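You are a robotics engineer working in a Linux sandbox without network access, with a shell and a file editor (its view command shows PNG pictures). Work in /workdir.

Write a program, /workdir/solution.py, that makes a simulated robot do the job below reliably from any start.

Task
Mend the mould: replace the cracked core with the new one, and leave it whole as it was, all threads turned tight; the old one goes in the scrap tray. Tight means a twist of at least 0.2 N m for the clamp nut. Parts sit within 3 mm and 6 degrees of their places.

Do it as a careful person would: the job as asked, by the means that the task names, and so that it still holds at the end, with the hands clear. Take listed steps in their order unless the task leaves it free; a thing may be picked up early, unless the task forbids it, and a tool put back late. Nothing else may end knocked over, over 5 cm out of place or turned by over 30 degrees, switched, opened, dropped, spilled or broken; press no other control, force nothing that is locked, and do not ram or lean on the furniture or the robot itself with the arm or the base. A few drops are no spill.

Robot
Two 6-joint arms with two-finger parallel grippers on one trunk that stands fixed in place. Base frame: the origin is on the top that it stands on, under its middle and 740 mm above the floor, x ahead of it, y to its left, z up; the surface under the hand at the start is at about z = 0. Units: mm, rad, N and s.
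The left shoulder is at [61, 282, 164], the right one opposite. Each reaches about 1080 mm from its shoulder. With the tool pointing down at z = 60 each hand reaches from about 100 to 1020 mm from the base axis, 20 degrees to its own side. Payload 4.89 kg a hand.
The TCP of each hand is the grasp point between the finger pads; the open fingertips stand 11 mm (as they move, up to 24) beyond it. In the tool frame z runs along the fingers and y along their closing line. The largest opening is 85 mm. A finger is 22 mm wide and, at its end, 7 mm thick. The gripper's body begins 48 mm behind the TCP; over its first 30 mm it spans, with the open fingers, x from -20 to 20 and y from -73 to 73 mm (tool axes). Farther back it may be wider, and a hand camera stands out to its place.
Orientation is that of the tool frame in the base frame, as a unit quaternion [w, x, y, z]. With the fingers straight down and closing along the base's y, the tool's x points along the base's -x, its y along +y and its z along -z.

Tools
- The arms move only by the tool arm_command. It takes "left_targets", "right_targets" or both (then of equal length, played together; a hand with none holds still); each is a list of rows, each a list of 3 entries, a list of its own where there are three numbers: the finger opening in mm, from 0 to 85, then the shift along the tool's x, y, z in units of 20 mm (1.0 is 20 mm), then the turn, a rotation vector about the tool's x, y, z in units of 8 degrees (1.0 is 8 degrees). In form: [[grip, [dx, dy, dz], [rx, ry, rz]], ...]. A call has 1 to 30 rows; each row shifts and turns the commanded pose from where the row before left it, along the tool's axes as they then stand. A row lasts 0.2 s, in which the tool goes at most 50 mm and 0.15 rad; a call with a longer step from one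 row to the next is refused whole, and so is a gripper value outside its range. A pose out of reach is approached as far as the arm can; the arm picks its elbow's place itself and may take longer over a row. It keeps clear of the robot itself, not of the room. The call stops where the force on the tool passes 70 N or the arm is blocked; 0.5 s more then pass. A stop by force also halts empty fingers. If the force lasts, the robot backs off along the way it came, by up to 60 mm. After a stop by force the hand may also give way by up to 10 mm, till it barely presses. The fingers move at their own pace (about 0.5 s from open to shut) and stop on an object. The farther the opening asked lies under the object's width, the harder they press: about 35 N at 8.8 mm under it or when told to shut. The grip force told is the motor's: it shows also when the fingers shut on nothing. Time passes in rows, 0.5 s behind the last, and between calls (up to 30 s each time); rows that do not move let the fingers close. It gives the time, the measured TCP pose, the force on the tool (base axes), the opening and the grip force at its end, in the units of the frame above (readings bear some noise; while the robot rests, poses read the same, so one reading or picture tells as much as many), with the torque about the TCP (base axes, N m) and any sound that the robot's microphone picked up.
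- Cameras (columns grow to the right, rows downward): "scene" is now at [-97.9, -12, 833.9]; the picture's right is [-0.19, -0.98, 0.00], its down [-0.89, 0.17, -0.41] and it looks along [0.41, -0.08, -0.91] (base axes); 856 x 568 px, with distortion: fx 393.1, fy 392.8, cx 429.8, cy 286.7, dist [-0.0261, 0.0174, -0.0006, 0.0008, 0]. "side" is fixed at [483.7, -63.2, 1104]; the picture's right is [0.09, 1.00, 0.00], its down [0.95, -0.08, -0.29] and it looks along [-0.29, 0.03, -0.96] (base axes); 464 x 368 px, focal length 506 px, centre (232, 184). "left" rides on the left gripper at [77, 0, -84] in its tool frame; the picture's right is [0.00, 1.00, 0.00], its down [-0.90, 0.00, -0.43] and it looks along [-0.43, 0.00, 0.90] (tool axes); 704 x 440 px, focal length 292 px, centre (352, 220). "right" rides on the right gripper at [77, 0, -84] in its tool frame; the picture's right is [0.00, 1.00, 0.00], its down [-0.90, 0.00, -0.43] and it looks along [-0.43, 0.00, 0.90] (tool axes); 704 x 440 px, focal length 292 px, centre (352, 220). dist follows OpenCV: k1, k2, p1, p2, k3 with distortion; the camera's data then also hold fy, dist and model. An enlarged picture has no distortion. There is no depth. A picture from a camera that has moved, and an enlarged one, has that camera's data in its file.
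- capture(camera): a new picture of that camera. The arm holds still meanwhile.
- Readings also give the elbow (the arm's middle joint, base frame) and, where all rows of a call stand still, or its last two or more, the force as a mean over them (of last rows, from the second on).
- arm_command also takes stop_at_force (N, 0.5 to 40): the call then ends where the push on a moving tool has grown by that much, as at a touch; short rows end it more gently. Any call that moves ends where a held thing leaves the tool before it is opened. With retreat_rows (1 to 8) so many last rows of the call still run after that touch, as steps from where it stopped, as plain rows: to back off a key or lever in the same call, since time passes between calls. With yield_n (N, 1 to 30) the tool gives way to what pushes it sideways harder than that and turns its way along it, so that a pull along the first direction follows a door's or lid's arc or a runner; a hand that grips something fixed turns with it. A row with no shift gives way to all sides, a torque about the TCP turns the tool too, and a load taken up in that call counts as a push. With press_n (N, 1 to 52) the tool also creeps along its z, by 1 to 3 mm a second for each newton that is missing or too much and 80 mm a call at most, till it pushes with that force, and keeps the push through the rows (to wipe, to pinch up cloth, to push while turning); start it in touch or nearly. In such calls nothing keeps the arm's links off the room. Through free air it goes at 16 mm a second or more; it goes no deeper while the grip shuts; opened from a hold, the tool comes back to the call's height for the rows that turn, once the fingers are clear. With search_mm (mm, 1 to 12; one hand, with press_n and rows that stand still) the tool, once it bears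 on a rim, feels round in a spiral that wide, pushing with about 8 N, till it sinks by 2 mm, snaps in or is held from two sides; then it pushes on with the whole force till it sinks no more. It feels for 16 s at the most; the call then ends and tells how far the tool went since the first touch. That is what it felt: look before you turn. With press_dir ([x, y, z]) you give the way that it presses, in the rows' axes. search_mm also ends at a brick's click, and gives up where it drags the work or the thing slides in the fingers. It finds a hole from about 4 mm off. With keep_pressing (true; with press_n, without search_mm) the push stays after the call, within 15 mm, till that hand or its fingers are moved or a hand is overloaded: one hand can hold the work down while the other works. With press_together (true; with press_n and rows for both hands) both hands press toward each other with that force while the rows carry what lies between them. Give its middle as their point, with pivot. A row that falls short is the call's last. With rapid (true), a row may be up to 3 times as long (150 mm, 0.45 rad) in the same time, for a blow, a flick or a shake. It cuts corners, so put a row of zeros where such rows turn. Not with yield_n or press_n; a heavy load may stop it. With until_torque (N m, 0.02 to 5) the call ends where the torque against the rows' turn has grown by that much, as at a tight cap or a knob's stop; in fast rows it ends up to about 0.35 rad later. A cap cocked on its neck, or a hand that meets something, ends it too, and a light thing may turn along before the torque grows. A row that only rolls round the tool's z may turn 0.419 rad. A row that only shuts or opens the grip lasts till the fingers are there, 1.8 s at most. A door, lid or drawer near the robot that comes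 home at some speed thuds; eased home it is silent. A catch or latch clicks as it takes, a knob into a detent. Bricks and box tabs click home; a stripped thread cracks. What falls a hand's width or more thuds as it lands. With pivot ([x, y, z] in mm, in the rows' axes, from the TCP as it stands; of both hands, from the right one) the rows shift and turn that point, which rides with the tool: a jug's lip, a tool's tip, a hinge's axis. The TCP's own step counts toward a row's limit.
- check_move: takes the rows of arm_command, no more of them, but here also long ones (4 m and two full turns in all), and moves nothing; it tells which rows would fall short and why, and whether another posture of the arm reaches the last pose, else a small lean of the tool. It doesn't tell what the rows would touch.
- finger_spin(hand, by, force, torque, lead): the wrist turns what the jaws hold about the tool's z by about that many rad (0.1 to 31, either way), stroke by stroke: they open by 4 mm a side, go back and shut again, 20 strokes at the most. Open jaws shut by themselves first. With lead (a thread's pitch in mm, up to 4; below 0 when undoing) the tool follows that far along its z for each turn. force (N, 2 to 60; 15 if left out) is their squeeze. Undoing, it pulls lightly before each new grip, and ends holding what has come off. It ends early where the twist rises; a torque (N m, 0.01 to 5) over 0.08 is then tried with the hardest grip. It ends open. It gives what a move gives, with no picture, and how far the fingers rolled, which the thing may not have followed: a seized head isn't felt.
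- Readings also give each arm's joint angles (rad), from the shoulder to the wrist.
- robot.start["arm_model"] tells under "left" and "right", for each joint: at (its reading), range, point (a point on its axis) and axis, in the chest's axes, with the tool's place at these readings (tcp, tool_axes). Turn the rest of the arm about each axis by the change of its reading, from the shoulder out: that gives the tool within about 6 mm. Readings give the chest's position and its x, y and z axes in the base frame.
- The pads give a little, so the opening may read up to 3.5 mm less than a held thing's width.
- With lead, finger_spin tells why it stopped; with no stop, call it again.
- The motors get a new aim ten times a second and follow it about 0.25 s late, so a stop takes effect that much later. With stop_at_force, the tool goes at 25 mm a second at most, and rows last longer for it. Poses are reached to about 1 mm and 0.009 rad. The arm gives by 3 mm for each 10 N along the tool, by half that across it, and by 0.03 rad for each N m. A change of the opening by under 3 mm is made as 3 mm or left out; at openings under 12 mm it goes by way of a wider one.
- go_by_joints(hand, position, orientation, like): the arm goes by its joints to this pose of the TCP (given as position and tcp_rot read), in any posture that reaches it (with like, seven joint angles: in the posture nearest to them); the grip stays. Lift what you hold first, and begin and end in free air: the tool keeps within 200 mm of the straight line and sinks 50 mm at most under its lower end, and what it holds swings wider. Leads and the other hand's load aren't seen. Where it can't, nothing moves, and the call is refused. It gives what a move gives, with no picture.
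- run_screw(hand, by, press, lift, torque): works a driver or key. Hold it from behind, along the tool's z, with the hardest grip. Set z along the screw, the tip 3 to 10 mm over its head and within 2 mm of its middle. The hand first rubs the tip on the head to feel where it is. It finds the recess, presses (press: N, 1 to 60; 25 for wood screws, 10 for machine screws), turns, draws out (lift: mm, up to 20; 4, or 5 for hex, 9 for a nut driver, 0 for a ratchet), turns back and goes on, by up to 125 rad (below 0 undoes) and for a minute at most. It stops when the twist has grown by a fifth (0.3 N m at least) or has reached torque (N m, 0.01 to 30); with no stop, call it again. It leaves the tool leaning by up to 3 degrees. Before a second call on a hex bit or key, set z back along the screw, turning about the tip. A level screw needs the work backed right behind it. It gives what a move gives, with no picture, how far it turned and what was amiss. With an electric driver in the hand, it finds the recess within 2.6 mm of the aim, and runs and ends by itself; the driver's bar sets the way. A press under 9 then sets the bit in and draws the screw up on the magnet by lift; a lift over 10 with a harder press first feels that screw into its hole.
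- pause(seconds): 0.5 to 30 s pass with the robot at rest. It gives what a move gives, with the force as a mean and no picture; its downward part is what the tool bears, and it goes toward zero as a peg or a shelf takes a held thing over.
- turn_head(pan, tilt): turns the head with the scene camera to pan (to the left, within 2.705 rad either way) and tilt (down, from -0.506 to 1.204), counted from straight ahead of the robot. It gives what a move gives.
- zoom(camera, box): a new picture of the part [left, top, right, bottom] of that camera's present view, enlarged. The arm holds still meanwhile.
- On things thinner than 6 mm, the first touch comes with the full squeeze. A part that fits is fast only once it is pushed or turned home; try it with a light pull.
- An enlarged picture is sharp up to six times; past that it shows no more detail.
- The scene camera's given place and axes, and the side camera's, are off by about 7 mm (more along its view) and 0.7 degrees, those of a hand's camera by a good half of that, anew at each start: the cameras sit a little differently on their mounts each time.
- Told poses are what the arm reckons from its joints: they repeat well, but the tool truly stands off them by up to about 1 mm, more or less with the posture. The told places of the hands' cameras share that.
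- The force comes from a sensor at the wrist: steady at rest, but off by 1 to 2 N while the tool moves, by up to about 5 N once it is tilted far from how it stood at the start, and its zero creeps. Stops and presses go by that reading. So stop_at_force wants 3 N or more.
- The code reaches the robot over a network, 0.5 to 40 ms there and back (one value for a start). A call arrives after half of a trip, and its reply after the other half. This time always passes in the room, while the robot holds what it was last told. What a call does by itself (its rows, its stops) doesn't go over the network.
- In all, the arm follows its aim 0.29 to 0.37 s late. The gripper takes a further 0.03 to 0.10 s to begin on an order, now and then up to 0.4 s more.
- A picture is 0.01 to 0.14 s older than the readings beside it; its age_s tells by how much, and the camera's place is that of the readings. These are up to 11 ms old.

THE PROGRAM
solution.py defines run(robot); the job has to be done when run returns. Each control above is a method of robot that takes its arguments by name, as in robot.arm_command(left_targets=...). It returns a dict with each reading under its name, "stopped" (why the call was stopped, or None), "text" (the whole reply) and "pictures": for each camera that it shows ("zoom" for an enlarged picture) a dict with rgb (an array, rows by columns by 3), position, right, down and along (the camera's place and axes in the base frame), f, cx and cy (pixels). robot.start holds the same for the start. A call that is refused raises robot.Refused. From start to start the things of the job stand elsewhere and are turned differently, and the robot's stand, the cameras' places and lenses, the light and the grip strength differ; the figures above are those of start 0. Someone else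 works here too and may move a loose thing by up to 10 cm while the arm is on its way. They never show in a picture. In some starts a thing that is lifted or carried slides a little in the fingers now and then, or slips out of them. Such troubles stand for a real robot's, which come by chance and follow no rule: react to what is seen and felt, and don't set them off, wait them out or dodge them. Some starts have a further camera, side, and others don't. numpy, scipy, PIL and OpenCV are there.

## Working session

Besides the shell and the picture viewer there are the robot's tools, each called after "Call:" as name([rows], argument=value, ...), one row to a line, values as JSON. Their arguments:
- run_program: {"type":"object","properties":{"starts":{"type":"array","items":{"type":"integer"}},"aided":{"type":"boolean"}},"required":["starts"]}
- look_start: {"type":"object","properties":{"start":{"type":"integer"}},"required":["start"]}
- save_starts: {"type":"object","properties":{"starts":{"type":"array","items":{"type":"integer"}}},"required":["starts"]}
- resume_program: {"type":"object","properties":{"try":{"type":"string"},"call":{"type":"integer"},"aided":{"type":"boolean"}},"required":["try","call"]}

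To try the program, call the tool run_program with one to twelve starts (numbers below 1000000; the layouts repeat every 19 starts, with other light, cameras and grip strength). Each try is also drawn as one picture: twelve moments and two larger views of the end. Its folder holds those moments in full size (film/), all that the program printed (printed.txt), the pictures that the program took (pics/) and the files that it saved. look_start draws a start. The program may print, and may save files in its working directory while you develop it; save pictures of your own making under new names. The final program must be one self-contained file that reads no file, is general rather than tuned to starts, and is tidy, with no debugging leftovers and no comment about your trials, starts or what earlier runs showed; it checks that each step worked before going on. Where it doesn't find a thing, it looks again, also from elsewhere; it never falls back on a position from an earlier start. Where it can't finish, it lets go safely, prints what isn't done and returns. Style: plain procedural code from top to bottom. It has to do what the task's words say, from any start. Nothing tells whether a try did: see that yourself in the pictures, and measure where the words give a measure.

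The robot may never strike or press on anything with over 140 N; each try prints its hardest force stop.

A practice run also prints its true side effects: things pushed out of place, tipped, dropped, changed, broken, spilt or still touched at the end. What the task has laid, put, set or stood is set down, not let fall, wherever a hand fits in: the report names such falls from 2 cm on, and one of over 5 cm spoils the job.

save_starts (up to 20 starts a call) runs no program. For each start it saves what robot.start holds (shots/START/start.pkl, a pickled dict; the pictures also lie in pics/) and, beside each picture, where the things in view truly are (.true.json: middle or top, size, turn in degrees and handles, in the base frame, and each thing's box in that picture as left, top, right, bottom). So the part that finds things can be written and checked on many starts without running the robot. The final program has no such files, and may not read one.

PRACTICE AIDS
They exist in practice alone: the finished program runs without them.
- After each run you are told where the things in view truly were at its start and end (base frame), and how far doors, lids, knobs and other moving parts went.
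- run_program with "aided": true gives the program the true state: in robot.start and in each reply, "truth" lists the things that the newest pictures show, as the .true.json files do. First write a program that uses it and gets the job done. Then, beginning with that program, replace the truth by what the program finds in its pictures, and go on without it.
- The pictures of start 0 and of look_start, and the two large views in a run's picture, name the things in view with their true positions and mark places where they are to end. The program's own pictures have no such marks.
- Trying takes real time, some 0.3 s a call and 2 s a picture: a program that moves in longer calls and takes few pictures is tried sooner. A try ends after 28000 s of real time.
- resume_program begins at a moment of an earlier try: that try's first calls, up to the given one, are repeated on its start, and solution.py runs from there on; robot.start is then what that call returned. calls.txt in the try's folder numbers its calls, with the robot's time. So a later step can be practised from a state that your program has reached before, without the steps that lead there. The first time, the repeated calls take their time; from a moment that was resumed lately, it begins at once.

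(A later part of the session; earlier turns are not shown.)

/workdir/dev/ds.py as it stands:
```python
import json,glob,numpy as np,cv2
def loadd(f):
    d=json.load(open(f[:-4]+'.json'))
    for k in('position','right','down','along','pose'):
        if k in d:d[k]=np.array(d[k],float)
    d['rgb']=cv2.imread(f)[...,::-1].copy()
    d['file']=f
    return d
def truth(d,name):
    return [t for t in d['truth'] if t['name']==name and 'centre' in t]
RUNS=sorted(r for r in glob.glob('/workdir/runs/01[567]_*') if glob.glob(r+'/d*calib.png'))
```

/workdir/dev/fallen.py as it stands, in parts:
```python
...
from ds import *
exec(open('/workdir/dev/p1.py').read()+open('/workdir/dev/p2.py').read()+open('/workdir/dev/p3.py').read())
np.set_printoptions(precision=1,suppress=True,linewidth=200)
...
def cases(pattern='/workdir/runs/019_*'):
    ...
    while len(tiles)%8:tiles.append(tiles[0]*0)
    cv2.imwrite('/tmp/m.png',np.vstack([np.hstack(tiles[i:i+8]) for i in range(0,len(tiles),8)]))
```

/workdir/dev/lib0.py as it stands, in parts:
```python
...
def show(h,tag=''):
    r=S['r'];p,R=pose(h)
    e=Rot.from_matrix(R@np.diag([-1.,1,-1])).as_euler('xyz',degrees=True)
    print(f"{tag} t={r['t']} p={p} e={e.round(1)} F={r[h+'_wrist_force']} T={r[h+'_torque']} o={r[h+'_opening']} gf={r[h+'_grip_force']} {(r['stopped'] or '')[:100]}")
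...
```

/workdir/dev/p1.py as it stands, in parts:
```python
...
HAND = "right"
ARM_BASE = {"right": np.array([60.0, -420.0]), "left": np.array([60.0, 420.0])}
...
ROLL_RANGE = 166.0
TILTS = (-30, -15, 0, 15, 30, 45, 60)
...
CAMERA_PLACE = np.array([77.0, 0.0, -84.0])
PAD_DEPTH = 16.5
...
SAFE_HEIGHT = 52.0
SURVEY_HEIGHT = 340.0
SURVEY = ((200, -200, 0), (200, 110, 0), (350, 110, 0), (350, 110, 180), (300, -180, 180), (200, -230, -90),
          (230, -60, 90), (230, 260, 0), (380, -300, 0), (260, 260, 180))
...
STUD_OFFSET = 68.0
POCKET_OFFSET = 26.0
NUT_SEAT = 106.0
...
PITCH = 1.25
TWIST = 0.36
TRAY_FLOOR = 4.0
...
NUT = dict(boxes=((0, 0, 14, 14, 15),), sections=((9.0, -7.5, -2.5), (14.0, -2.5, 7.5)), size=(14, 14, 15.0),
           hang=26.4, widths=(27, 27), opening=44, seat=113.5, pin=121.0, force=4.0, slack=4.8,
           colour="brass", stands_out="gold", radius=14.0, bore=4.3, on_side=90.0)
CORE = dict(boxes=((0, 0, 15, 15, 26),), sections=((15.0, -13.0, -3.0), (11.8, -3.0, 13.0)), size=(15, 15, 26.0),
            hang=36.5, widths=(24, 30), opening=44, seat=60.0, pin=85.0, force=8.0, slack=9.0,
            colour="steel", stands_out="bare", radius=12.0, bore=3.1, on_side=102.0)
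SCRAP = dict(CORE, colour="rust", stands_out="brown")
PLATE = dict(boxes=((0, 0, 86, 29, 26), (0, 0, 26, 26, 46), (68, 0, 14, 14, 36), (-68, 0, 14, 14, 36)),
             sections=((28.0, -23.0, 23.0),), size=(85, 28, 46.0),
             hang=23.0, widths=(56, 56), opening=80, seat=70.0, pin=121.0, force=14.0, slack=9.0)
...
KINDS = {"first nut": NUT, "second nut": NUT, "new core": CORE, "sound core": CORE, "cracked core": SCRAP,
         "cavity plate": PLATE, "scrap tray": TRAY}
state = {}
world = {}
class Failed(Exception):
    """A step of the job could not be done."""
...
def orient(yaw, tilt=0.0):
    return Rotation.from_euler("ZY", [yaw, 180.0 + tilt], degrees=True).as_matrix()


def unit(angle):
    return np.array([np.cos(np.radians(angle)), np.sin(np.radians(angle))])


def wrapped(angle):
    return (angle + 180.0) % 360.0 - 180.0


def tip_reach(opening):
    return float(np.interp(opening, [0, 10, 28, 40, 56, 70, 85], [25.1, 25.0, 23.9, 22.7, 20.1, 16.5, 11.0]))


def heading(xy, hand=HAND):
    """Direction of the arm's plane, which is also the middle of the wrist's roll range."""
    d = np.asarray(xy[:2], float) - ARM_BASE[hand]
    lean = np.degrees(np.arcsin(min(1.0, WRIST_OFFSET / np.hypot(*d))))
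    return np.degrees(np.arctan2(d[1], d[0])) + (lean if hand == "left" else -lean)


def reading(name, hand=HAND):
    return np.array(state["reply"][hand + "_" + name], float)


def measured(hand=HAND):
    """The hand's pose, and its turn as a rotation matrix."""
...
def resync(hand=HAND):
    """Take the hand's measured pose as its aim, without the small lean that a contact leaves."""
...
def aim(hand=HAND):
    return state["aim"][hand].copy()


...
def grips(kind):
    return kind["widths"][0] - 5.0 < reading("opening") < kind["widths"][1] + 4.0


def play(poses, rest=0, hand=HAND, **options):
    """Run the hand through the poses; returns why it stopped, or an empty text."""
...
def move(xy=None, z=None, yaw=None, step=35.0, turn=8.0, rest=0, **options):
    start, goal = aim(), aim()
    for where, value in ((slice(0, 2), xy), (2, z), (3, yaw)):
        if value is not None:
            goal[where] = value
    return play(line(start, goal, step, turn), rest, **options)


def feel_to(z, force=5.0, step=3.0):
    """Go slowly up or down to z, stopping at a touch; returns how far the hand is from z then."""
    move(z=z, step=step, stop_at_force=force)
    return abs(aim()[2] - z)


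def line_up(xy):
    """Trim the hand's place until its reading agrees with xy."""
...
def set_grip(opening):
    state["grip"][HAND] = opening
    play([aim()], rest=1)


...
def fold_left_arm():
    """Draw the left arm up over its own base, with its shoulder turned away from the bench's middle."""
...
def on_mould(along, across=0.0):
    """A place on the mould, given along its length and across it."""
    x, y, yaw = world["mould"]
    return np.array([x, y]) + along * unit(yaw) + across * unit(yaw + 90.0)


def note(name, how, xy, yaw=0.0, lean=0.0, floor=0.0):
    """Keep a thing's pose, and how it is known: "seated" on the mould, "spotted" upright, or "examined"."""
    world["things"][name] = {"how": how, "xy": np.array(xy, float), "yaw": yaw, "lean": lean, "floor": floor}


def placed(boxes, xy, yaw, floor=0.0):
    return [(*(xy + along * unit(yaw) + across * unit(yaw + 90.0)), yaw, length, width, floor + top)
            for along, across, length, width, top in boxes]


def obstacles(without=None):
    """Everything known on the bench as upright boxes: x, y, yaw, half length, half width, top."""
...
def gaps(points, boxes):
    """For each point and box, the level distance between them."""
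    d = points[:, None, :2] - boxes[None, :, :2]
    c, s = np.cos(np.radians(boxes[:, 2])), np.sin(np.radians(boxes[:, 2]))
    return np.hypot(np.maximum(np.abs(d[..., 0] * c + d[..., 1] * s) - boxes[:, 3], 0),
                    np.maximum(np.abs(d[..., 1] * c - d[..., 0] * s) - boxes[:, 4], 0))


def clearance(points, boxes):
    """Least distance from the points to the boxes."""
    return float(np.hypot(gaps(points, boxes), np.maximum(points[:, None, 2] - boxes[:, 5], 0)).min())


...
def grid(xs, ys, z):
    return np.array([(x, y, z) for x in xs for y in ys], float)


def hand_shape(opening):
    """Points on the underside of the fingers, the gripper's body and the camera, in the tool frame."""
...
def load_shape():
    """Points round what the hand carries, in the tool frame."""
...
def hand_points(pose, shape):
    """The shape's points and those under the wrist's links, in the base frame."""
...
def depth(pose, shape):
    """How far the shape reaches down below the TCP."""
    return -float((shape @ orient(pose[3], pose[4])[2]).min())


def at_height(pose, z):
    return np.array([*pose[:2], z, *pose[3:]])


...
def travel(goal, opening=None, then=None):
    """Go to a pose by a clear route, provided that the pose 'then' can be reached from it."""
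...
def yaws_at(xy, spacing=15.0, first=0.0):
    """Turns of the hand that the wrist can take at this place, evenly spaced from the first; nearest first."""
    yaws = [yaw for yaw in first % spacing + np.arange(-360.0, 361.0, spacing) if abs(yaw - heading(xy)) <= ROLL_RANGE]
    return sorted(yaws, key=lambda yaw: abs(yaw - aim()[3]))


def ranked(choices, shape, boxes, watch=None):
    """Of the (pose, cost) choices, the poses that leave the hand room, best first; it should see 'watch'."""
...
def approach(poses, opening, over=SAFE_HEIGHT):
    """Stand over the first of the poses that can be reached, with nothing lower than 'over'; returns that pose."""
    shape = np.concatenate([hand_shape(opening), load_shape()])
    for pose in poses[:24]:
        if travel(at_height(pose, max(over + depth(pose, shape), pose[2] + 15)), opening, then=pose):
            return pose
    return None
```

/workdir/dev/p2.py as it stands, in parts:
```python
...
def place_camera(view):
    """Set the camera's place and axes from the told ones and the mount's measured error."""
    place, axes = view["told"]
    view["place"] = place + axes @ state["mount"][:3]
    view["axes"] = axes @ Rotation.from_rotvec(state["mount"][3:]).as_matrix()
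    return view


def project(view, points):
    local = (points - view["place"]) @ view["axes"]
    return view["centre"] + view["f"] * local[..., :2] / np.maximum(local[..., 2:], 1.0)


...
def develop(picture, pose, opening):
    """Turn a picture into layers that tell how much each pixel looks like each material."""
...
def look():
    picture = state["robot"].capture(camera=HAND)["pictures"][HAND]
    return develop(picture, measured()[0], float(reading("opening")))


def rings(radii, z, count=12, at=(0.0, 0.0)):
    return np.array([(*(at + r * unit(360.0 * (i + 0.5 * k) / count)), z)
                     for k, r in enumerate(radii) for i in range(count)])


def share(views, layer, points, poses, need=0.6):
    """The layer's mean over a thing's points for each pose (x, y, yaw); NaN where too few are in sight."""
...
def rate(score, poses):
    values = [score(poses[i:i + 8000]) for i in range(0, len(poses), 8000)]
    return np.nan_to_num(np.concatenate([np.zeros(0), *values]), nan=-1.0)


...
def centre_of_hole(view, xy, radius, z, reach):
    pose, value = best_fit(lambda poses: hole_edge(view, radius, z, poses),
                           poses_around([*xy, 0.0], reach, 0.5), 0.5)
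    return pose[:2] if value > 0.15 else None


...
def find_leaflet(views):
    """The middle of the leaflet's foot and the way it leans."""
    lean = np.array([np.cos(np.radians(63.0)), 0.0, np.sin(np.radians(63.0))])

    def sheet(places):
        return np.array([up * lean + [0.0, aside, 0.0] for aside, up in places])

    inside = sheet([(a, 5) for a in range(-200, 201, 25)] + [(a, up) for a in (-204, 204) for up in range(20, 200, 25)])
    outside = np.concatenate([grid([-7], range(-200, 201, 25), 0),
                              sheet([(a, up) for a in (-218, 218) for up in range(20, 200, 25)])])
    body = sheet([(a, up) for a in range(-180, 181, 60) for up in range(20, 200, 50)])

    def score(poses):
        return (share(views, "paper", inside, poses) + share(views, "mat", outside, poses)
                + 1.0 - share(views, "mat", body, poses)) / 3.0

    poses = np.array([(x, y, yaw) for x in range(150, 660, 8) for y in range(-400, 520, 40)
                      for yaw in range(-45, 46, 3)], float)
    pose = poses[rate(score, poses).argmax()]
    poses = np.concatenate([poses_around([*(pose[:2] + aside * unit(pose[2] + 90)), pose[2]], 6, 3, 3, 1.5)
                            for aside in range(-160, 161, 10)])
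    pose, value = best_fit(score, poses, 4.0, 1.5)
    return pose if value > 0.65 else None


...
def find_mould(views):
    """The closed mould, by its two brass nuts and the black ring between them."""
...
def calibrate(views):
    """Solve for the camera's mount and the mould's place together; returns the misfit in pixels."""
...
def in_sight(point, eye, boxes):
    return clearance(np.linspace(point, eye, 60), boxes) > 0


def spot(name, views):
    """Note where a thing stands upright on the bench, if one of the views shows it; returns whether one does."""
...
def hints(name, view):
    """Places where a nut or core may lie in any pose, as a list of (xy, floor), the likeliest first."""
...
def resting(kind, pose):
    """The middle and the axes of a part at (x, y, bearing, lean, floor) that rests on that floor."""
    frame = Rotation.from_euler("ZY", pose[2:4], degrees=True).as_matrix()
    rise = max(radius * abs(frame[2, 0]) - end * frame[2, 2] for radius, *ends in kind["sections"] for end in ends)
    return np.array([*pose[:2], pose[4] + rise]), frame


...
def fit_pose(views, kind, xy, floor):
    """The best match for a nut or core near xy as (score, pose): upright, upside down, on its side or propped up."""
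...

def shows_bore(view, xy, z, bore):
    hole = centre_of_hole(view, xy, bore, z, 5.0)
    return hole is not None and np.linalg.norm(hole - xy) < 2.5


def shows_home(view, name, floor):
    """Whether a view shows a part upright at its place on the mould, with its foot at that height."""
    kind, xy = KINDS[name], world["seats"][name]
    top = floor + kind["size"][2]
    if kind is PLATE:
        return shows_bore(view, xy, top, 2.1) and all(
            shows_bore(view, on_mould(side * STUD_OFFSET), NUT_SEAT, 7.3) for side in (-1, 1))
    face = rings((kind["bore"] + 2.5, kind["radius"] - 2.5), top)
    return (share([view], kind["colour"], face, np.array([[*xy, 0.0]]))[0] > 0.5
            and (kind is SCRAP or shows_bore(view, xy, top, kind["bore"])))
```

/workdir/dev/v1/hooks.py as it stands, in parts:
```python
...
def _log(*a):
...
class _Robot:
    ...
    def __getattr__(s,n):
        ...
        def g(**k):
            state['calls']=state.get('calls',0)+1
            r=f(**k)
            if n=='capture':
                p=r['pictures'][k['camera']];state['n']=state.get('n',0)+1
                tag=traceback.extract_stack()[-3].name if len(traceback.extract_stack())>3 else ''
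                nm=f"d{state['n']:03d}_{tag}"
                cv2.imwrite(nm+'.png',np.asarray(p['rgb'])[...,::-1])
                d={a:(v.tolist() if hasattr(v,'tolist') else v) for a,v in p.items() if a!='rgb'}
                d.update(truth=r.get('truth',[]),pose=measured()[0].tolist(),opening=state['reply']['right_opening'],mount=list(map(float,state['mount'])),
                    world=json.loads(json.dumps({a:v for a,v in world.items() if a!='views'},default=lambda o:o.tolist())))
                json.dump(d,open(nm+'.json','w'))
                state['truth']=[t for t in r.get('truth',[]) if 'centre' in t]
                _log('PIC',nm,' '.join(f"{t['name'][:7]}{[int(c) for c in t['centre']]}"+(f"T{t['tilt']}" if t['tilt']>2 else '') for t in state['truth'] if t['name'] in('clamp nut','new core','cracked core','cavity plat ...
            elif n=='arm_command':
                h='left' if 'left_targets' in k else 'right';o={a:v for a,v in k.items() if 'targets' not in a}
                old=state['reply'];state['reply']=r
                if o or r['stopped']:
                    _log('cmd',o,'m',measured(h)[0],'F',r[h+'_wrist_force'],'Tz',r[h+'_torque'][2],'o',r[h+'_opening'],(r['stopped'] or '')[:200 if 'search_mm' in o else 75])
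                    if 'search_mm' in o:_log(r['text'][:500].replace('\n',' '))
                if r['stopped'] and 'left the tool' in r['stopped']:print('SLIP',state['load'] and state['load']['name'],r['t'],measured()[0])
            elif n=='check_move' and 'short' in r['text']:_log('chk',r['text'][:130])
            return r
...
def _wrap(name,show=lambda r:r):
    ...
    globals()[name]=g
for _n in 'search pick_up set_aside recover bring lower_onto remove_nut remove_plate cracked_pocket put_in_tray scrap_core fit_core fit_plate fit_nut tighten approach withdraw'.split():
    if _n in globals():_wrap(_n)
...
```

```bash
cd /workdir/dev
cat > p3.py <<'EOF'


# ---------------------------------------------------------------- looking about

def survey_view(number):
    x, y, yaw = SURVEY[number]
    travel([x, y, SURVEY_HEIGHT, yaw, 0.0], 85)
    return look()


def lookouts(known):
    """Pictures from above a thing's last known place, then from all over the bench."""
    for yaw in yaws_at(known["xy"], 120.0, aim()[3]) if known else ():
        if travel([*known["xy"], 230.0, yaw, 0.0], 85):
            yield look()
    for number in range(len(SURVEY)):
        yield survey_view(number)


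def views_of_mould(xy):
    """Pictures of a place on the mould, from one of its long sides and then from the other."""
    for yaw in yaws_at(xy, 180.0, world["mould"][2] + 90):
        if travel([*xy, 172.0, yaw, 0.0], 85):
            yield look()


def views_of(name, xy, floor):
    """Close pictures of a place from up to three sides."""
    boxes, views, used = obstacles(name), [], []
    boxes = boxes[gaps(xy[None], boxes)[0] > 0]
    for back, z in ((15, floor + 95), (15, max(floor + 110, 170)), (90, max(floor + 110, 170)), (15, 250)):
        for yaw in yaws_at(xy, 30.0):
            pose = np.array([*(xy - back * unit(yaw)), z, yaw, 0.0])
            if (len(views) < 3 and all(abs(wrapped(yaw - other)) > 80 for other in used)
                    and in_sight([*xy, floor + 10], pose[:3] + orient(yaw) @ CAMERA_PLACE, boxes) and travel(pose, 85)):
                views.append(look())
                used.append(yaw)
    return views


def examine(name, xy, floor):
    """Note the pose of a nut or core, if close pictures show it near this place; returns whether they do."""
    views, places = views_of(name, xy, floor), [(xy, floor)]
    if len(views) < 2:
        return False
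    for place, level in (hint for view in views for hint in hints(name, view)):
        if np.linalg.norm(place - xy) < 60 and all(level != z or np.linalg.norm(place - p) > 8 for p, z in places):
            places.append((place, level))
    value, pose = max((fit_pose(views, KINDS[name], *place) for place in places[:4]), key=lambda fit: fit[0])
    if value > 1.15:
        note(name, "examined", pose[:2], *pose[2:])
    return value > 1.15


def search(name, upright=True):
    """Look for a thing all over the bench; a nut or core may also lie in any pose, and on other things."""
    known, small, tried = world["things"].get(name), "bore" in KINDS[name], []
    if (upright or not small) and any(spot(name, [view]) for view in lookouts(known)):
        return
    for view in lookouts(known) if small else ():
        fresh = [hint for hint in hints(name, view) if all(np.linalg.norm(hint[0] - xy) > 20 for xy in tried)]
        for xy, floor in fresh[:2]:
            tried.append(xy)
            if examine(name, xy, floor):
                return
    raise Failed("the %s is not to be found" % name)


def note_home(name, floor):
    note(name, "seated", world["seats"][name], world["mould"][2], floor=floor)


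def locate(name):
    """Find a part again that may have fallen, be it back on its pin or anywhere else."""
    kind, seat = KINDS[name], world["seats"][name]
    if np.linalg.norm(world["things"][name]["xy"] - seat) < 60:
        checks = [shows_home(view, name, kind["seat"]) for view in views_of_mould(seat)]
        if checks and all(checks):
            note_home(name, kind["seat"])
            return
        if kind is not PLATE and examine(name, seat, kind["seat"]):
            thing = world["things"][name]
            if thing["lean"] == 0 and np.linalg.norm(thing["xy"] - seat) < 3:
                note_home(name, kind["seat"])
            return
    search(name, upright=False)


def note_closed_mould():
    for name, along in (("first nut", -STUD_OFFSET), ("second nut", STUD_OFFSET), ("cavity plate", 0.0),
                        ("cracked core", -POCKET_OFFSET), ("sound core", POCKET_OFFSET)):
        world["seats"][name] = on_mould(along)
        note_home(name, NUT_SEAT if KINDS[name] is NUT else KINDS[name]["seat"])


def find_everything():
    """Survey the bench, measure the mould and the camera's mount, and find the tray and the new core."""
    views, close = [survey_view(0)], []
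    if fold_left_arm() and fold_left_arm():
        raise Failed("the left arm could not be moved out of the way")
    for number in range(1, len(SURVEY)):
        views.append(survey_view(number))
        if number >= 2:
            world["mould"], world["leaflet"] = find_mould(views), find_leaflet(views)
            if world["mould"] is not None and world["leaflet"] is not None:
                break
    if world["mould"] is None:
        raise Failed("the mould is not to be found")
    note_closed_mould()
    for z in (175.0, 195.0):
        for yaw in sorted(yaws_at(on_mould(0), 90.0, world["mould"][2]), reverse=z > 185):
            if travel([*on_mould(0), z, yaw, 0.0]):
                close.append(look())
        if calibrate(close) < 1.0:
            break
    else:
        raise Failed("the mould could not be measured")
    note_closed_mould()
    world["views"] = [place_camera(view) for view in views + close]
    for name in ("scrap tray", "new core"):
        if not spot(name, world["views"]):
            search(name)


def find_cracked_core():
    """Tell the cracked core from the sound one by its rust brown colour."""
    seats = [world["seats"][name] for name in ("cracked core", "sound core")]
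    places = np.array([(*xy, 0.0) for xy in seats])
    for view in views_of_mould(on_mould(0)):
        rust = share([view], "rust", rings((6, 9), CORE["seat"] + CORE["size"][2]), places)
        if abs(rust[0] - rust[1]) > 0.4:
            world["seats"]["cracked core"] = world["seats"]["new core"] = seats[rust.argmax()]
            world["seats"]["sound core"] = seats[rust.argmin()]
            note_home("cracked core", CORE["seat"])
            note_home("sound core", CORE["seat"])
            return
    raise Failed("neither core looks cracked")


# ---------------------------------------------------------------- picking up

def righting_tilt(thing, pose):
    """The tilt of the hand at which a thing stands upright, once it is taken in this pose."""
    lean = thing["lean"] if abs(wrapped(pose[3] - thing["yaw"])) < 90 else -thing["lean"]
    return wrapped(pose[4] - lean - 15.0) + 15.0


def take_hold(name):
    """Shut the fingers on a thing and note how it sits in them; returns whether they hold it."""
    kind, thing = KINDS[name], world["things"][name]
    set_grip(0)
    if not grips(kind):
        set_grip(kind["opening"])
        return False
    if "bore" in kind and thing["lean"] == 0 and thing["how"] != "seated":
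        hole = centre_of_hole(look(), thing["xy"], kind["bore"], thing["floor"] + kind["size"][2], 3.0)
        thing["xy"] = thing["xy"] if hole is None else hole
    pose, rot = measured()
    middle = resting(kind, [*thing["xy"], thing["yaw"], thing["lean"], thing["floor"]])[0]
    state["load"] = {"name": name, "kind": kind, "middle": rot.T @ (middle - pose[:3]) * [1, 0, 1],
                     "tilt": righting_tilt(thing, aim()), "turn": pose[3] - thing["yaw"], "upright": thing["lean"] == 0}
    del world["things"][name]
    return True


def let_go(kind, rise):
    state["load"] = None
    set_grip(kind["opening"])
    move(z=aim()[2] + rise, step=15.0, rest=2)


def reach_round(name, yaws):
    """Bring the open fingers down round a part on the mould; returns whether they got there."""
    kind, thing = KINDS[name], world["things"][name]
    over = thing["floor"] + kind["size"][2] + 14 + tip_reach(kind["opening"])
    if not any(travel([*thing["xy"], over, yaw, 0.0], kind["opening"]) for yaw in yaws):
        raise Failed("there is no way to the " + name)
    line_up(thing["xy"])
    return feel_to(thing["floor"] + kind["hang"], 6.0, 4.0) < 2.0


def unscrew(name):
    """Turn a nut off its stud, a full sweep of the wrist at a time; returns whether the hand holds it free."""
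    thing = world["things"][name]
    first, last = heading(thing["xy"]) - ROLL_RANGE, heading(thing["xy"]) + ROLL_RANGE
    z, loose = thing["floor"] + NUT["hang"], NUT["seat"] + NUT["hang"]
    if not reach_round(name, [first]):
        return False
    for stroke in range(12):
        set_grip(0)
        if not grips(NUT):
            return False
        if stroke == 0:
            move(yaw=first + 24, turn=4.0)
        z = min(z + PITCH * (last - first) / 360, loose)
        move(z=z, yaw=last, turn=23.0)
        if z > loose - 1.5 and feel_to(z + 5, 4.0, 1.5) < 0.1:
            thing["floor"] = aim()[2] - NUT["hang"]
            return take_hold(name)
        set_grip(38)
        move(xy=thing["xy"], z=z, yaw=first, turn=23.0)
    raise Failed("the %s does not come off" % name)


def take_from_mould(name):
    """Free a part from its place on the mould and draw it clear of its pin; returns whether the hand holds it."""
    kind, xy = KINDS[name], world["seats"][name]
    yaws = sorted(yaws_at(xy, 180.0, world["mould"][2]), key=lambda yaw: abs(yaw - world["mould"][2]))
    if not (unscrew(name) if kind is NUT else reach_round(name, yaws) and take_hold(name)):
        let_go(kind, 40.0)
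        locate(name)
        return False
    if feel_to(kind["pin"] + 14 + kind["hang"], 30.0, 5.0) > 2.0:
        let_go(kind, 40.0)
        raise Failed("the %s sticks" % name)
    return True


def grasps(name, failed):
    """Poses for taking a loose thing, best first: with room, unlike the failed ones, and fit to stand it upright."""
    kind, thing = KINDS[name], world["things"][name]
    middle, frame = resting(kind, [*thing["xy"], thing["yaw"], thing["lean"], thing["floor"]])
    pads = middle + (kind["hang"] - PAD_DEPTH - kind["size"][2] / 2) * frame[:, 2]
    spacing = 15.0 if kind is not PLATE and thing["lean"] % 180 == 0 else 180.0
    shape, boxes, choices = hand_shape(kind["opening"]), obstacles(name), []
    for yaw in yaws_at(thing["xy"], spacing, thing["yaw"]):
        for tilt in (0,) if kind is PLATE else TILTS:
            pose = np.array([*(pads - PAD_DEPTH * orient(yaw, tilt)[:, 2]), yaw, tilt])
            pose[2] = max(pose[2], thing["floor"] + 3.0 + depth(pose, shape))
            needed = righting_tilt(thing, pose)
            cost = 0.0 if kind is SCRAP else 0.8 * max(needed - TILTS[-1], TILTS[0] - needed, 0)
            cost += 15 * sum(abs(wrapped(2 * (yaw - other[3]))) < 50 and tilt == other[4] for other in failed)
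            cost += 15 * (kind is PLATE and abs(wrapped(yaw - thing["yaw"])) > 90)
            choices.append((pose, cost))
    top = [*thing["xy"], thing["floor"] + kind["size"][2]]
    return ranked(choices, shape, boxes[boxes[:, 5] > thing["floor"] + 2], top)


def take_from_bench(name, failed):
    """Take a loose thing, going by a fresh look at it; returns whether the hand holds it."""
    kind, thing = KINDS[name], world["things"][name]
    pose = approach(grasps(name, failed), kind["opening"], max(SAFE_HEIGHT, thing["floor"] + kind["size"][2] + 18))
    if pose is None:
        raise Failed("the %s is out of reach" % name)
    if thing["how"] == "spotted":
        if not spot(name, [look()]):
            search(name)
            return False
        shift, turn = (world["things"][name][key] - thing[key] for key in ("xy", "yaw"))
        if np.linalg.norm(shift) > 3.5 or kind is PLATE and abs(turn) > 4:
            return False
        pose = pose + [*shift, 0.0, turn if kind is PLATE else 0.0, 0.0]
        move(xy=pose[:2], yaw=pose[3])
    line_up(pose[:2])
    hover = aim()[2]
    if feel_to(pose[2], 6.0, 5.0) < 2.0 and take_hold(name):
        return True
    failed.append(pose)
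    move(z=hover, step=15.0)
    search(name, upright=False)
    return False


def pick_up(name):
    failed = []
    for _ in range(8):
        if take_from_mould(name) if world["things"][name]["how"] == "seated" else take_from_bench(name, failed):
            return
    raise Failed("the %s could not be picked up" % name)


# ---------------------------------------------------------------- putting down

def holding_pose(xy, floor, yaw, tilt=0.0):
    """The hand's pose when what it carries rests at xy on that floor."""
    load = state["load"]
    middle = resting(load["kind"], [*xy, yaw, tilt - load["tilt"], floor])[0]
    return np.array([*(middle - orient(yaw, tilt) @ load["middle"]), yaw, tilt])


def load_place():
    pose = aim()
    return (pose[:3] + orient(pose[3], pose[4]) @ state["load"]["middle"])[:2]


def parking_poses(tilt, avoid):
    """Poses that set the load down on bare mat close by, with room all round, best first."""
    kind, here = state["load"]["kind"], aim()
    length, width, _ = kind["size"]
    shape, boxes = np.concatenate([hand_shape(kind["opening"]), load_shape()]), obstacles()
    if kind is NUT:
        boxes = np.concatenate([boxes, placed([(0, 0, 90, 130, 20)], on_mould(0), world["mould"][2])])
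    places = np.array([(x, y, yaw) for x in range(120, 500, 20) for y in range(-340, 340, 20)
                       if np.linalg.norm((x, y) - ARM_BASE[HAND]) > 310
                       and all(np.linalg.norm((x, y) - xy) > 70 for xy in avoid)
                       for yaw in range(-90, 241, 30)], float)
    places = places[gaps(places, boxes).min(1) > width + 12]
    outline = grid(np.linspace(-length - 10, length + 10, 7), np.linspace(-width - 10, width + 10, 4), 0.0)
    bare = np.max([rate(lambda p: share([view], "mat", outline, p, 1.0), places) for view in world["views"]], 0)
    places = places[bare > 0.9]
    away = np.linalg.norm(places[:, :2] - here[:2], axis=1) + np.abs(places[:, 2] - here[3]) / 3
    rated = []
    for index in away.argsort():
        xy, yaw = places[index, :2], places[index, 2]
        if abs(yaw - heading(xy)) > ROLL_RANGE - 15:
            continue
        pose = holding_pose(xy, 0.0, yaw, tilt)
        points = hand_points(pose, shape)
        room, lowest = min(clearance(points, boxes), 40), points[:, 2].min()
        if room > 12 and lowest > -8:
            rated.append((8 * room - away[index], room, at_height(pose, pose[2] - lowest)))
        if sum(entry[1] == 40 for entry in rated) >= 24:
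            break
    return [pose for _, _, pose in sorted(rated, key=lambda entry: -entry[0])]


def set_aside():
    """Set the load down on the bench, as upright as the hand can turn it; returns whether it stands upright."""
    load, avoid, touches = state["load"], [], [0.0]
    name, kind = load["name"], load["kind"]
    for _ in range(4):
        pose = approach(parking_poses(np.clip(load["tilt"], TILTS[0], TILTS[-1]), avoid), kind["opening"])
        if pose is None:
            break
        hover = aim()[2]
        feel_to(pose[2] - 14, 4.0, 4.0)
        early = aim()[2] - pose[2]
        if early < 11 or any(abs(early - touch) < 3 for touch in touches):
            note(name, "spotted", load_place(), pose[3] - load["turn"])
            let_go(kind, hover - aim()[2] + 5)
            if not (load["upright"] and spot(name, [look()])):
                search(name, upright=False)
            return world["things"][name]["lean"] == 0 and world["things"][name]["floor"] == 0
        avoid.append(load_place())
        touches.append(early)
        move(z=hover, step=15.0)
    raise Failed("there is no free place for the " + name)


def put_in_tray():
    """Set the load on the tray's floor; returns whether it is seen there."""
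    name, kind = state["load"]["name"], state["load"]["kind"]
    tray, boxes = world["things"]["scrap tray"], obstacles()
    places = [tray["xy"] + along * unit(tray["yaw"]) + across * unit(tray["yaw"] + 90)
              for along, across in ((0, 0), (25, 0), (-25, 0), (25, 12), (-25, 12), (25, -12), (-25, -12))]
    choices = [(holding_pose(xy, TRAY_FLOOR, yaw, tilt), np.linalg.norm(xy - tray["xy"]) / 10)
               for xy in places for yaw in yaws_at(xy, 30.0, tray["yaw"]) for tilt in TILTS[:5]]
    shape = np.concatenate([hand_shape(kind["opening"]), load_shape()])
    pose = approach(ranked(choices, shape, boxes[boxes[:, 5] > TRAY_FLOOR]), kind["opening"], 64.0)
    if pose is None:
        raise Failed("the scrap tray is out of reach")
    if not spot("scrap tray", [look()]):
        search("scrap tray")
    if np.linalg.norm(world["things"]["scrap tray"]["xy"] - tray["xy"]) > 9 or np.linalg.norm(aim()[:2] - pose[:2]) > 5:
        return False
    hover = aim()[2]
    feel_to(pose[2] - 14, 4.0, 4.0)
    if aim()[2] > pose[2] + 14:
        move(z=hover, step=15.0)
        search("scrap tray")
        return False
    xy = load_place()
    note(name, "examined", xy, floor=TRAY_FLOOR)
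    let_go(kind, 70.0)
    view, place = look(), np.array([[*xy, 0.0]])
    if not (share([view], "red", rings([26], TRAY_FLOOR), place)[0] > 0.3
            and share([view], kind["stands_out"], rings((5, 9), TRAY_FLOOR + 18), place)[0] > 0.3):
        search("scrap tray")
        search(name, upright=False)
    return world["things"][name]["floor"] == TRAY_FLOOR


def lower_onto_seat():
    """Lower the load over its pin; returns whether it came to rest on its seat."""
    load = state["load"]
    kind, xy = load["kind"], world["seats"][load["name"]]
    if kind is NUT:
        yaws = [heading(xy) + ROLL_RANGE]
    elif kind is PLATE:
        yaws = yaws_at(xy, 360.0, world["mould"][2] + load["turn"])
    else:
        yaws = yaws_at(xy, 180.0, world["mould"][2])
    for yaw in yaws:
        pose = holding_pose(xy, kind["seat"], yaw)
        hover = pose[2] + kind["pin"] + 14 - kind["seat"]
        if travel(at_height(pose, hover)):
            line_up(pose[:2])
            feel_to(pose[2] - 5, kind["force"], 2.5)
            if aim()[2] > pose[2] + 2.5:
                play([aim()] * 3, press_n=kind["force"] + 4, search_mm=3)
            if aim()[2] < pose[2] + kind["slack"]:
                return True
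            move(z=hover, step=8.0)
            break
    return False


def tighten(xy, z):
    """Turn a nut slowly with a fresh grip; returns whether it stood the full twist."""
    set_grip(38)
    move(xy=xy, z=z + 0.3, yaw=heading(xy) + 40, turn=23.0)
    line_up(xy)
    set_grip(0)
    return "torque" in move(yaw=aim()[3] - 60, turn=2.2, until_torque=TWIST)


def screw_down(xy):
    """Run the held nut down its stud, a full sweep of the wrist at a time; returns whether it came tight."""
    first, last, seated = heading(xy) + ROLL_RANGE, heading(xy) - ROLL_RANGE, NUT_SEAT + NUT["hang"]
    state["load"] = None
    move(xy=xy, z=aim()[2] - 2.0, yaw=last, turn=16.0, until_torque=0.15)
    for _ in range(12):
        set_grip(38)
        move(xy=xy, z=seated + 2.0, yaw=first, turn=23.0)
        set_grip(0)
        if not grips(NUT):
            break
        if "torque" in move(z=seated + 0.4, yaw=last, turn=23.0, until_torque=0.15) and tighten(xy, seated):
            return True
    return False


def fit_on_mould():
    """Put the load at its place on the mould, a nut turned tight; returns whether it is seen there."""
    load = state["load"]
    name, kind = load["name"], load["kind"]
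    if not (load["upright"] and load["tilt"] == 0 and lower_onto_seat()):
        set_aside()
        return False
    xy, floor = world["seats"][name], NUT_SEAT if kind is NUT else kind["seat"]
    fast = kind is not NUT or screw_down(xy)
    note_home(name, floor)
    let_go(kind, 35.0)
    if fast and any(shows_home(view, name, floor) for view in views_of_mould(xy)):
        return True
    locate(name)
    return False


def bring(name, put):
    """Take a thing and have 'put' set it down, until that tells that it is where it belongs."""
    for _ in range(12):
        try:
            if not state["load"]:
                pick_up(name)
            if put():
                return
        except Dropped:
            note(name, "examined", load_place(), aim()[3] - state["load"]["turn"])
            let_go(KINDS[name], 30.0)
            locate(name)
    raise Failed("the %s could not be put in its place" % name)


# ---------------------------------------------------------------- the job

def withdraw():
    """Put down whatever is still held and lift the open hand clear."""
    try:
        if state["load"]:
            set_aside()
    except (Failed, Dropped):
        holding, state["load"] = state["load"] and grips(state["load"]["kind"]), None
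        if holding:
            feel_to(20.0, 4.0, 5.0)
    set_grip(min(85.0, max(44.0, float(reading("opening")) + 18)))
    move(z=max(aim()[2], 240.0))


def run(robot):
    state.update(robot=robot, reply=robot.start, aim={}, rot={}, grip={"left": 85, "right": 85}, load=None,
                 mount=np.zeros(6), tint=(0.0, 0.0, 140.0))
    world.update(mould=None, leaflet=None, things={}, seats={}, views=[])
    resync("left")
    resync("right")
    left_to_do = ["cracked core into the scrap tray", "new core into its pocket", "cavity plate back on",
                  "first nut tight", "second nut tight"]
    try:
        find_everything()
        for name in ("first nut", "second nut", "cavity plate"):
            bring(name, set_aside)
        find_cracked_core()
        bring("cracked core", put_in_tray)
        left_to_do.pop(0)
        for name in ("new core", "cavity plate", "first nut", "second nut"):
            bring(name, fit_on_mould)
            left_to_do.pop(0)
        print("Done: the mould is whole with the new core, and the cracked one is in the scrap tray.")
    except (Failed, robot.Refused) as reason:
        print("Stopped: %s. Not done: %s." % (reason, "; ".join(left_to_do)))
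    withdraw()
EOF
python3 - <<'EOF'
s=open('/workdir/dev/p2.py').read()
s=s.replace('''    """The middle of the leaflet's foot and the way it leans."""
''','''    """The middle of the leaflet's foot and the way it leans, from those views that face it."""
    views = [view for view in views if view["axes"][0, 2] > 0.3]
''')
s=s.replace('''def shows_bore(view, xy, z, bore):
    hole = centre_of_hole(view, xy, bore, z, 5.0)
    return hole is not None and np.linalg.norm(hole - xy) < 2.5''','''def shows_bore(view, xy, z, bore, within=1.8):
    hole = centre_of_hole(view, xy, bore, z, 5.0)
    return hole is not None and np.linalg.norm(hole - xy) < within''')
s=s.replace("shows_bore(view, xy, top, 2.1) and all(","shows_bore(view, xy, top, 2.1, 2.5) and all(")
open('/workdir/dev/p2.py','w').write(s)
h=open('/workdir/dev/v1/hooks.py').read()
i=h.index("for _n in 'search")
h=h[:i]+'''for _n in 'search locate examine pick_up take_from_mould take_from_bench set_aside bring lower_onto_seat find_cracked_core put_in_tray fit_on_mould screw_down tighten approach withdraw'.split():
    _wrap(_n)
_wrap('calibrate',lambda r:(round(r,2),state['mount'][:3],np.degrees(state['mount'][3:]),world['mould']))
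_wrap('find_leaflet');_wrap('take_hold',lambda r:(r,state['load'] and (state['load']['middle'],state['load']['tilt']),state['reply']['right_opening'],state['reply']['right_grip_force']))
def _quiet(name,show):
    f=globals()[name]
    def g(*a,**k):
        t=time.process_time();r=f(*a,**k);s=show(r,*a)
        if s is not None:_log(name,s,f'{time.process_time()-t:.1f}s')
        return r
    globals()[name]=g
_quiet('spot',lambda r,name,views:(name,r,world['things'][name]['xy'] if r else ''))
_quiet('hints',lambda r,*a:[(xy.round().tolist(),f) for xy,f in r[:5]])
_quiet('fit_pose',lambda r,*a:(round(r[0],2),r[1]))
_quiet('shows_home',lambda r,v,name,floor:(name,floor,bool(r)))
_quiet('parking_poses',lambda r,*a:len(r))
_quiet('plan_route',lambda r,*a:('NONE',a[0]) if r is None else [p.round().tolist() for p in r] if state['load'] else None)
_run=run
def run(robot):
    _run(_Robot(robot))
    print('t',round(state['reply']['t']),'calls',state['calls'],'cpu',round(time.process_time()))
'''
h=h.replace("d.update(truth=","d.update(load=state['load'] and state['load']['name'],truth=")
open('/workdir/dev/hooks.py','w').write(h)
EOF
sh build.sh; python3 -m pyflakes ../solution.py 2>/dev/null | head; awk 'length>120{print FILENAME": "FNR}' p1.py p2.py p3.py
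cat > t7.py <<'EOF'
import sys,time;sys.path.insert(0,'/workdir/dev')
from ds import *
exec(open('/workdir/dev/p1.py').read()+open('/workdir/dev/p2.py').read()+open('/workdir/dev/p3.py').read())
np.set_printoptions(precision=1,suppress=True,linewidth=200)
def dv(f):
    d=loadd(f);state.update(mount=np.array(d['mount']),load=None);state.setdefault('tint',(0,0,140))
    w=d['world'];world.update(mould=np.array(w['mould']),leaflet=None if w['leaflet'] is None else np.array(w['leaflet']),things={k:dict(dict(lean=0,how='spotted'),**{a:(np.array(b) if isinstance(b,list) else b) for a,b in t.items()}) for k,t in w['things'].items()},seats={k:np.array(v) for k,v in w.get('seats',{}).items()})
    v=develop(d,d['pose'],d['opening']);v['d']=d;return v
if __name__=='__main__':
    from fallen import cases
    for i,c in enumerate(cases()):
        t=c['t'];name={'clamp nut':'first nut','new core':'new core','cracked core':'cracked core'}[t['name']]
        out=[]
        for f in c['files'][:3]:
            v=dv(f);world['things']={}
            for u in v['d']['truth']:
                if 'centre' not in u or np.linalg.norm(np.array(u['centre'])-t['centre'])<3:continue
                n={'clamp nut':'second nut','cavity plate':'cavity plate','scrap tray':'scrap tray','new core':'new core','cracked core':'cracked core'}.get(u['name'])
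                if n:note(n,'spotted',u['centre'][:2],u['yaw'] if n in('scrap tray',) else u['yaw'],0,round(u['foot_top_z'][0]) if abs(u['foot_top_z'][0])>2 else 0)
            if 'cavity plate' in world['things'] and world['things']['cavity plate']['floor']>60:world['things']['cavity plate'].update(yaw=world['mould'][2],floor=70)
            note('sound core','seated',on_mould(26),0,0,60)
            t0=time.time();H=hints(name,v)
            out.append(f"{time.time()-t0:.1f}s "+' '.join(f"{np.linalg.norm(xy-t['centre'][:2]):.0f}@{fl:.0f}" for xy,fl in H[:4]))
        print(i,t['name'],round(t['centre'][2]),round(t['tilt']),' | '.join(out))
EOF
sed -i 's#/workdir/dev/p\([123]\).py#/workdir/dev/v1/p\1.py#g' fallen.py; python3 t7.py
```

```text
1410 ../solution.py
0 clamp nut 24 0 0.0s 3@16 23@96
1 clamp nut 14 90 0.1s 4@0 | 0.1s 1@0 | 0.1s 3@0
2 cracked core 89 37 0.1s 6@70 | 0.1s 3@70 123@0 | 0.1s 6@70 44@16
3 new core 83 103 3.1s 188@0 166@0 190@0 188@0 | 1.5s 161@0 118@0 90@0 127@16 | 2.5s 169@0 201@0 178@0 203@0
4 clamp nut 14 90 0.0s 5@0 | 0.0s 5@0 | 0.0s 5@0
5 cracked core 83 0 0.1s 5@70 | 0.1s 6@70 | 0.1s 2@70
6 cracked core 83 0 0.1s  | 0.1s  | 0.1s 
7 clamp nut 13 90 0.0s 2@0 | 0.0s 4@0 | 0.0s 2@0
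8 clamp nut 24 180 0.0s 26@96
9 cracked core 29 0 0.1s 6@16 | 0.1s 2@16 | 0.1s 6@16 11@0
10 new core 14 101 1.6s 9@0 86@70 103@16 138@16 | 1.2s 92@16 103@16 181@0 66@16 | 1.7s 269@0 4@0 82@70 105@16
11 clamp nut 14 90 0.0s 2@0
12 clamp nut 14 90 0.0s 5@0 | 0.0s 1@0 | 0.0s 3@0
13 cracked core 13 180 0.0s 6@0 | 0.0s 12@0 | 0.0s 6@0
14 clamp nut 24 0 0.0s  | 0.1s 1@16 | 0.1s 1@16
15 clamp nut 24 0 0.1s 3@16 23@96 | 0.0s 
16 cracked core 83 0 0.1s 5@70 | 0.1s 2@70 | 0.1s 5@70
17 new core 14 103 2.0s 5@0 126@16 162@16 | 1.5s 5@0 195@4 | 1.7s 1@0 189@16 148@70 125@16
18 clamp nut 14 90 0.0s 4@0 | 0.0s 3@0 | 0.0s 4@0
19 clamp nut 14 90 0.0s 2@0 | 0.0s 2@0 | 0.0s 4@0
20 cracked core 13 180 0.1s 6@0 | 0.0s 2@0 | 0.0s 7@0
21 new core 89 39 2.0s 52@26 94@26 67@16 51@70 | 1.6s 48@26 188@0 134@16 91@16 | 2.8s 56@26 97@26 75@16 94@16
22 clamp nut 24 0 0.1s 3@16 22@96
23 cracked core 17 23 0.1s 7@0 | 0.1s 2@0 | 0.1s 2@0
24 new core 14 102 2.5s 4@0 89@16 98@70 212@26 | 2.2s 8@0 79@70 107@16 96@70 | 2.2s 4@0 93@70 89@16 140@16
25 cracked core 14 101 0.1s 3@0 | 0.1s 113@0 | 0.1s 3@0
26 new core 83 107 3.7s 223@0 206@0 236@0 198@0 | 2.3s 245@0 153@26 165@0 263@0 | 3.1s 218@0 210@0 146@26 158@26
27 clamp nut 24 0 0.0s 
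28 clamp nut 14 90 0.0s  | 0.0s 3@0 | 0.0s 6@0
29 clamp nut 24 0 0.0s 2@16
30 cracked core 83 0 0.1s 6@70 | 0.1s 6@70 31@0 | 0.1s 4@70
31 new core 14 103 2.0s 6@0 156@16 216@0 51@26 | 1.1s 10@0 49@26 162@26 131@26 | 1.8s 3@0 136@16 43@26 120@16
```

```bash
cd /workdir/dev
cat > t8.py <<'EOF'
from t7 import *
from fallen import cases
C=cases();tiles=[]
for i in (3,6,10,21,26,27):
    c=C[i];t=c['t'];name={'clamp nut':'first nut','new core':'new core','cracked core':'cracked core'}[t['name']]
    v=dv(c['files'][0]);world['things']={}
    for u in v['d']['truth']:
        if 'centre' not in u or np.linalg.norm(np.array(u['centre'])-t['centre'])<3:continue
        n={'clamp nut':'second nut','cavity plate':'cavity plate','scrap tray':'scrap tray','new core':'new core','cracked core':'cracked core'}.get(u['name'])
        if n:note(n,'spotted',u['centre'][:2],u['yaw'],0,round(u['foot_top_z'][0]) if abs(u['foot_top_z'][0])>2 else 0)
    note('sound core','seated',on_mould(26),0,0,60)
    print(i,np.array(t['centre'])[:2]-world['mould'][:2],{k:(x['xy'],x['yaw'],x['floor']) for k,x in world['things'].items()})
    im=v['d']['rgb'][...,::-1].copy()
    for k,(xy,fl) in enumerate(hints(name,v)[:8]):
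        p=project(v,np.array([*xy,fl+12])).astype(int);cv2.circle(im,tuple(p.tolist()),14,(255,0,255),2);cv2.putText(im,f'{k}@{fl:.0f}',tuple((p+14).tolist()),0,0.5,(0,255,255),2)
    cv2.drawMarker(im,tuple(project(v,np.array(t['centre'])).astype(int).tolist()),(0,0,255),0,10,1)
    tiles.append(im)
cv2.imwrite('/tmp/m.png',np.vstack([np.hstack(tiles[i:i+2]) for i in (0,2,4)]))
EOF
python3 t8.py | cut -c1-330
```

```text
3 [ 21.8 -22.7] {'cavity plate': (array([153., 202.]), -87.0, 0), 'second nut': (array([215.,  72.]), -6.0, 0), 'cracked core': (array([199., 179.]), -85.0, 70), 'scrap tray': (array([ 320., -140.]), -90.0, 0), 'sound core': (array([225.5, 225.7]), 0, 60)}
6 [-19.6 -27.2] {'new core': (array([306.,  24.]), -32.0, 96), 'cavity plate': (array([160., 100.]), -90.0, 0), 'second nut': (array([324., -98.]), 43.0, 0), 'scrap tray': (array([ 406., -130.]), -36.0, 0), 'sound core': (array([324.6,  76.2]), 0, 60)}
10 [-78.8   1.5] {'cavity plate': (array([103.,  99.]), -67.0, 20), 'second nut': (array([209., -54.]), -125.0, -4), 'cracked core': (array([179.,  74.]), -91.0, 16), 'scrap tray': (array([ 172., -214.]), 132.0, 0), 'sound core': (array([224.8, 125.5]), 0, 60)}
21 [ 19.1 -28.4] {'cavity plate': (array([361., 118.]), -90.0, 0), 'second nut': (array([226., -46.]), 74.0, 0), 'cracked core': (array([295.,  74.]), -90.0, 0), 'scrap tray': (array([ 196., -209.]), -100.0, 0), 'sound core': (array([224.9, 126.4]), 0, 60)}
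26 [ 26.3 -30.7] {'cavity plate': (array([ 78., 147.]), -101.0, 0), 'second nut': (array([ 162., -120.]), 77.0, 0), 'cracked core': (array([106., 122.]), -136.0, -7), 'scrap tray': (array([ 270., -190.]), -90.0, 0), 'sound core': (array([174.9, 176.7]), 0, 60)}
27 [   1.  -106.7] {'new core': (array([ 94., -24.]), -168.0, 0), 'cavity plate': (array([275., 100.]), -90.0, 70), 'second nut': (array([275., 168.]), -90.0, 106), 'scrap tray': (array([ 308., -115.]), 44.0, 0), 'sound core': (array([274.9, 125.7]), 0, 60)}
```

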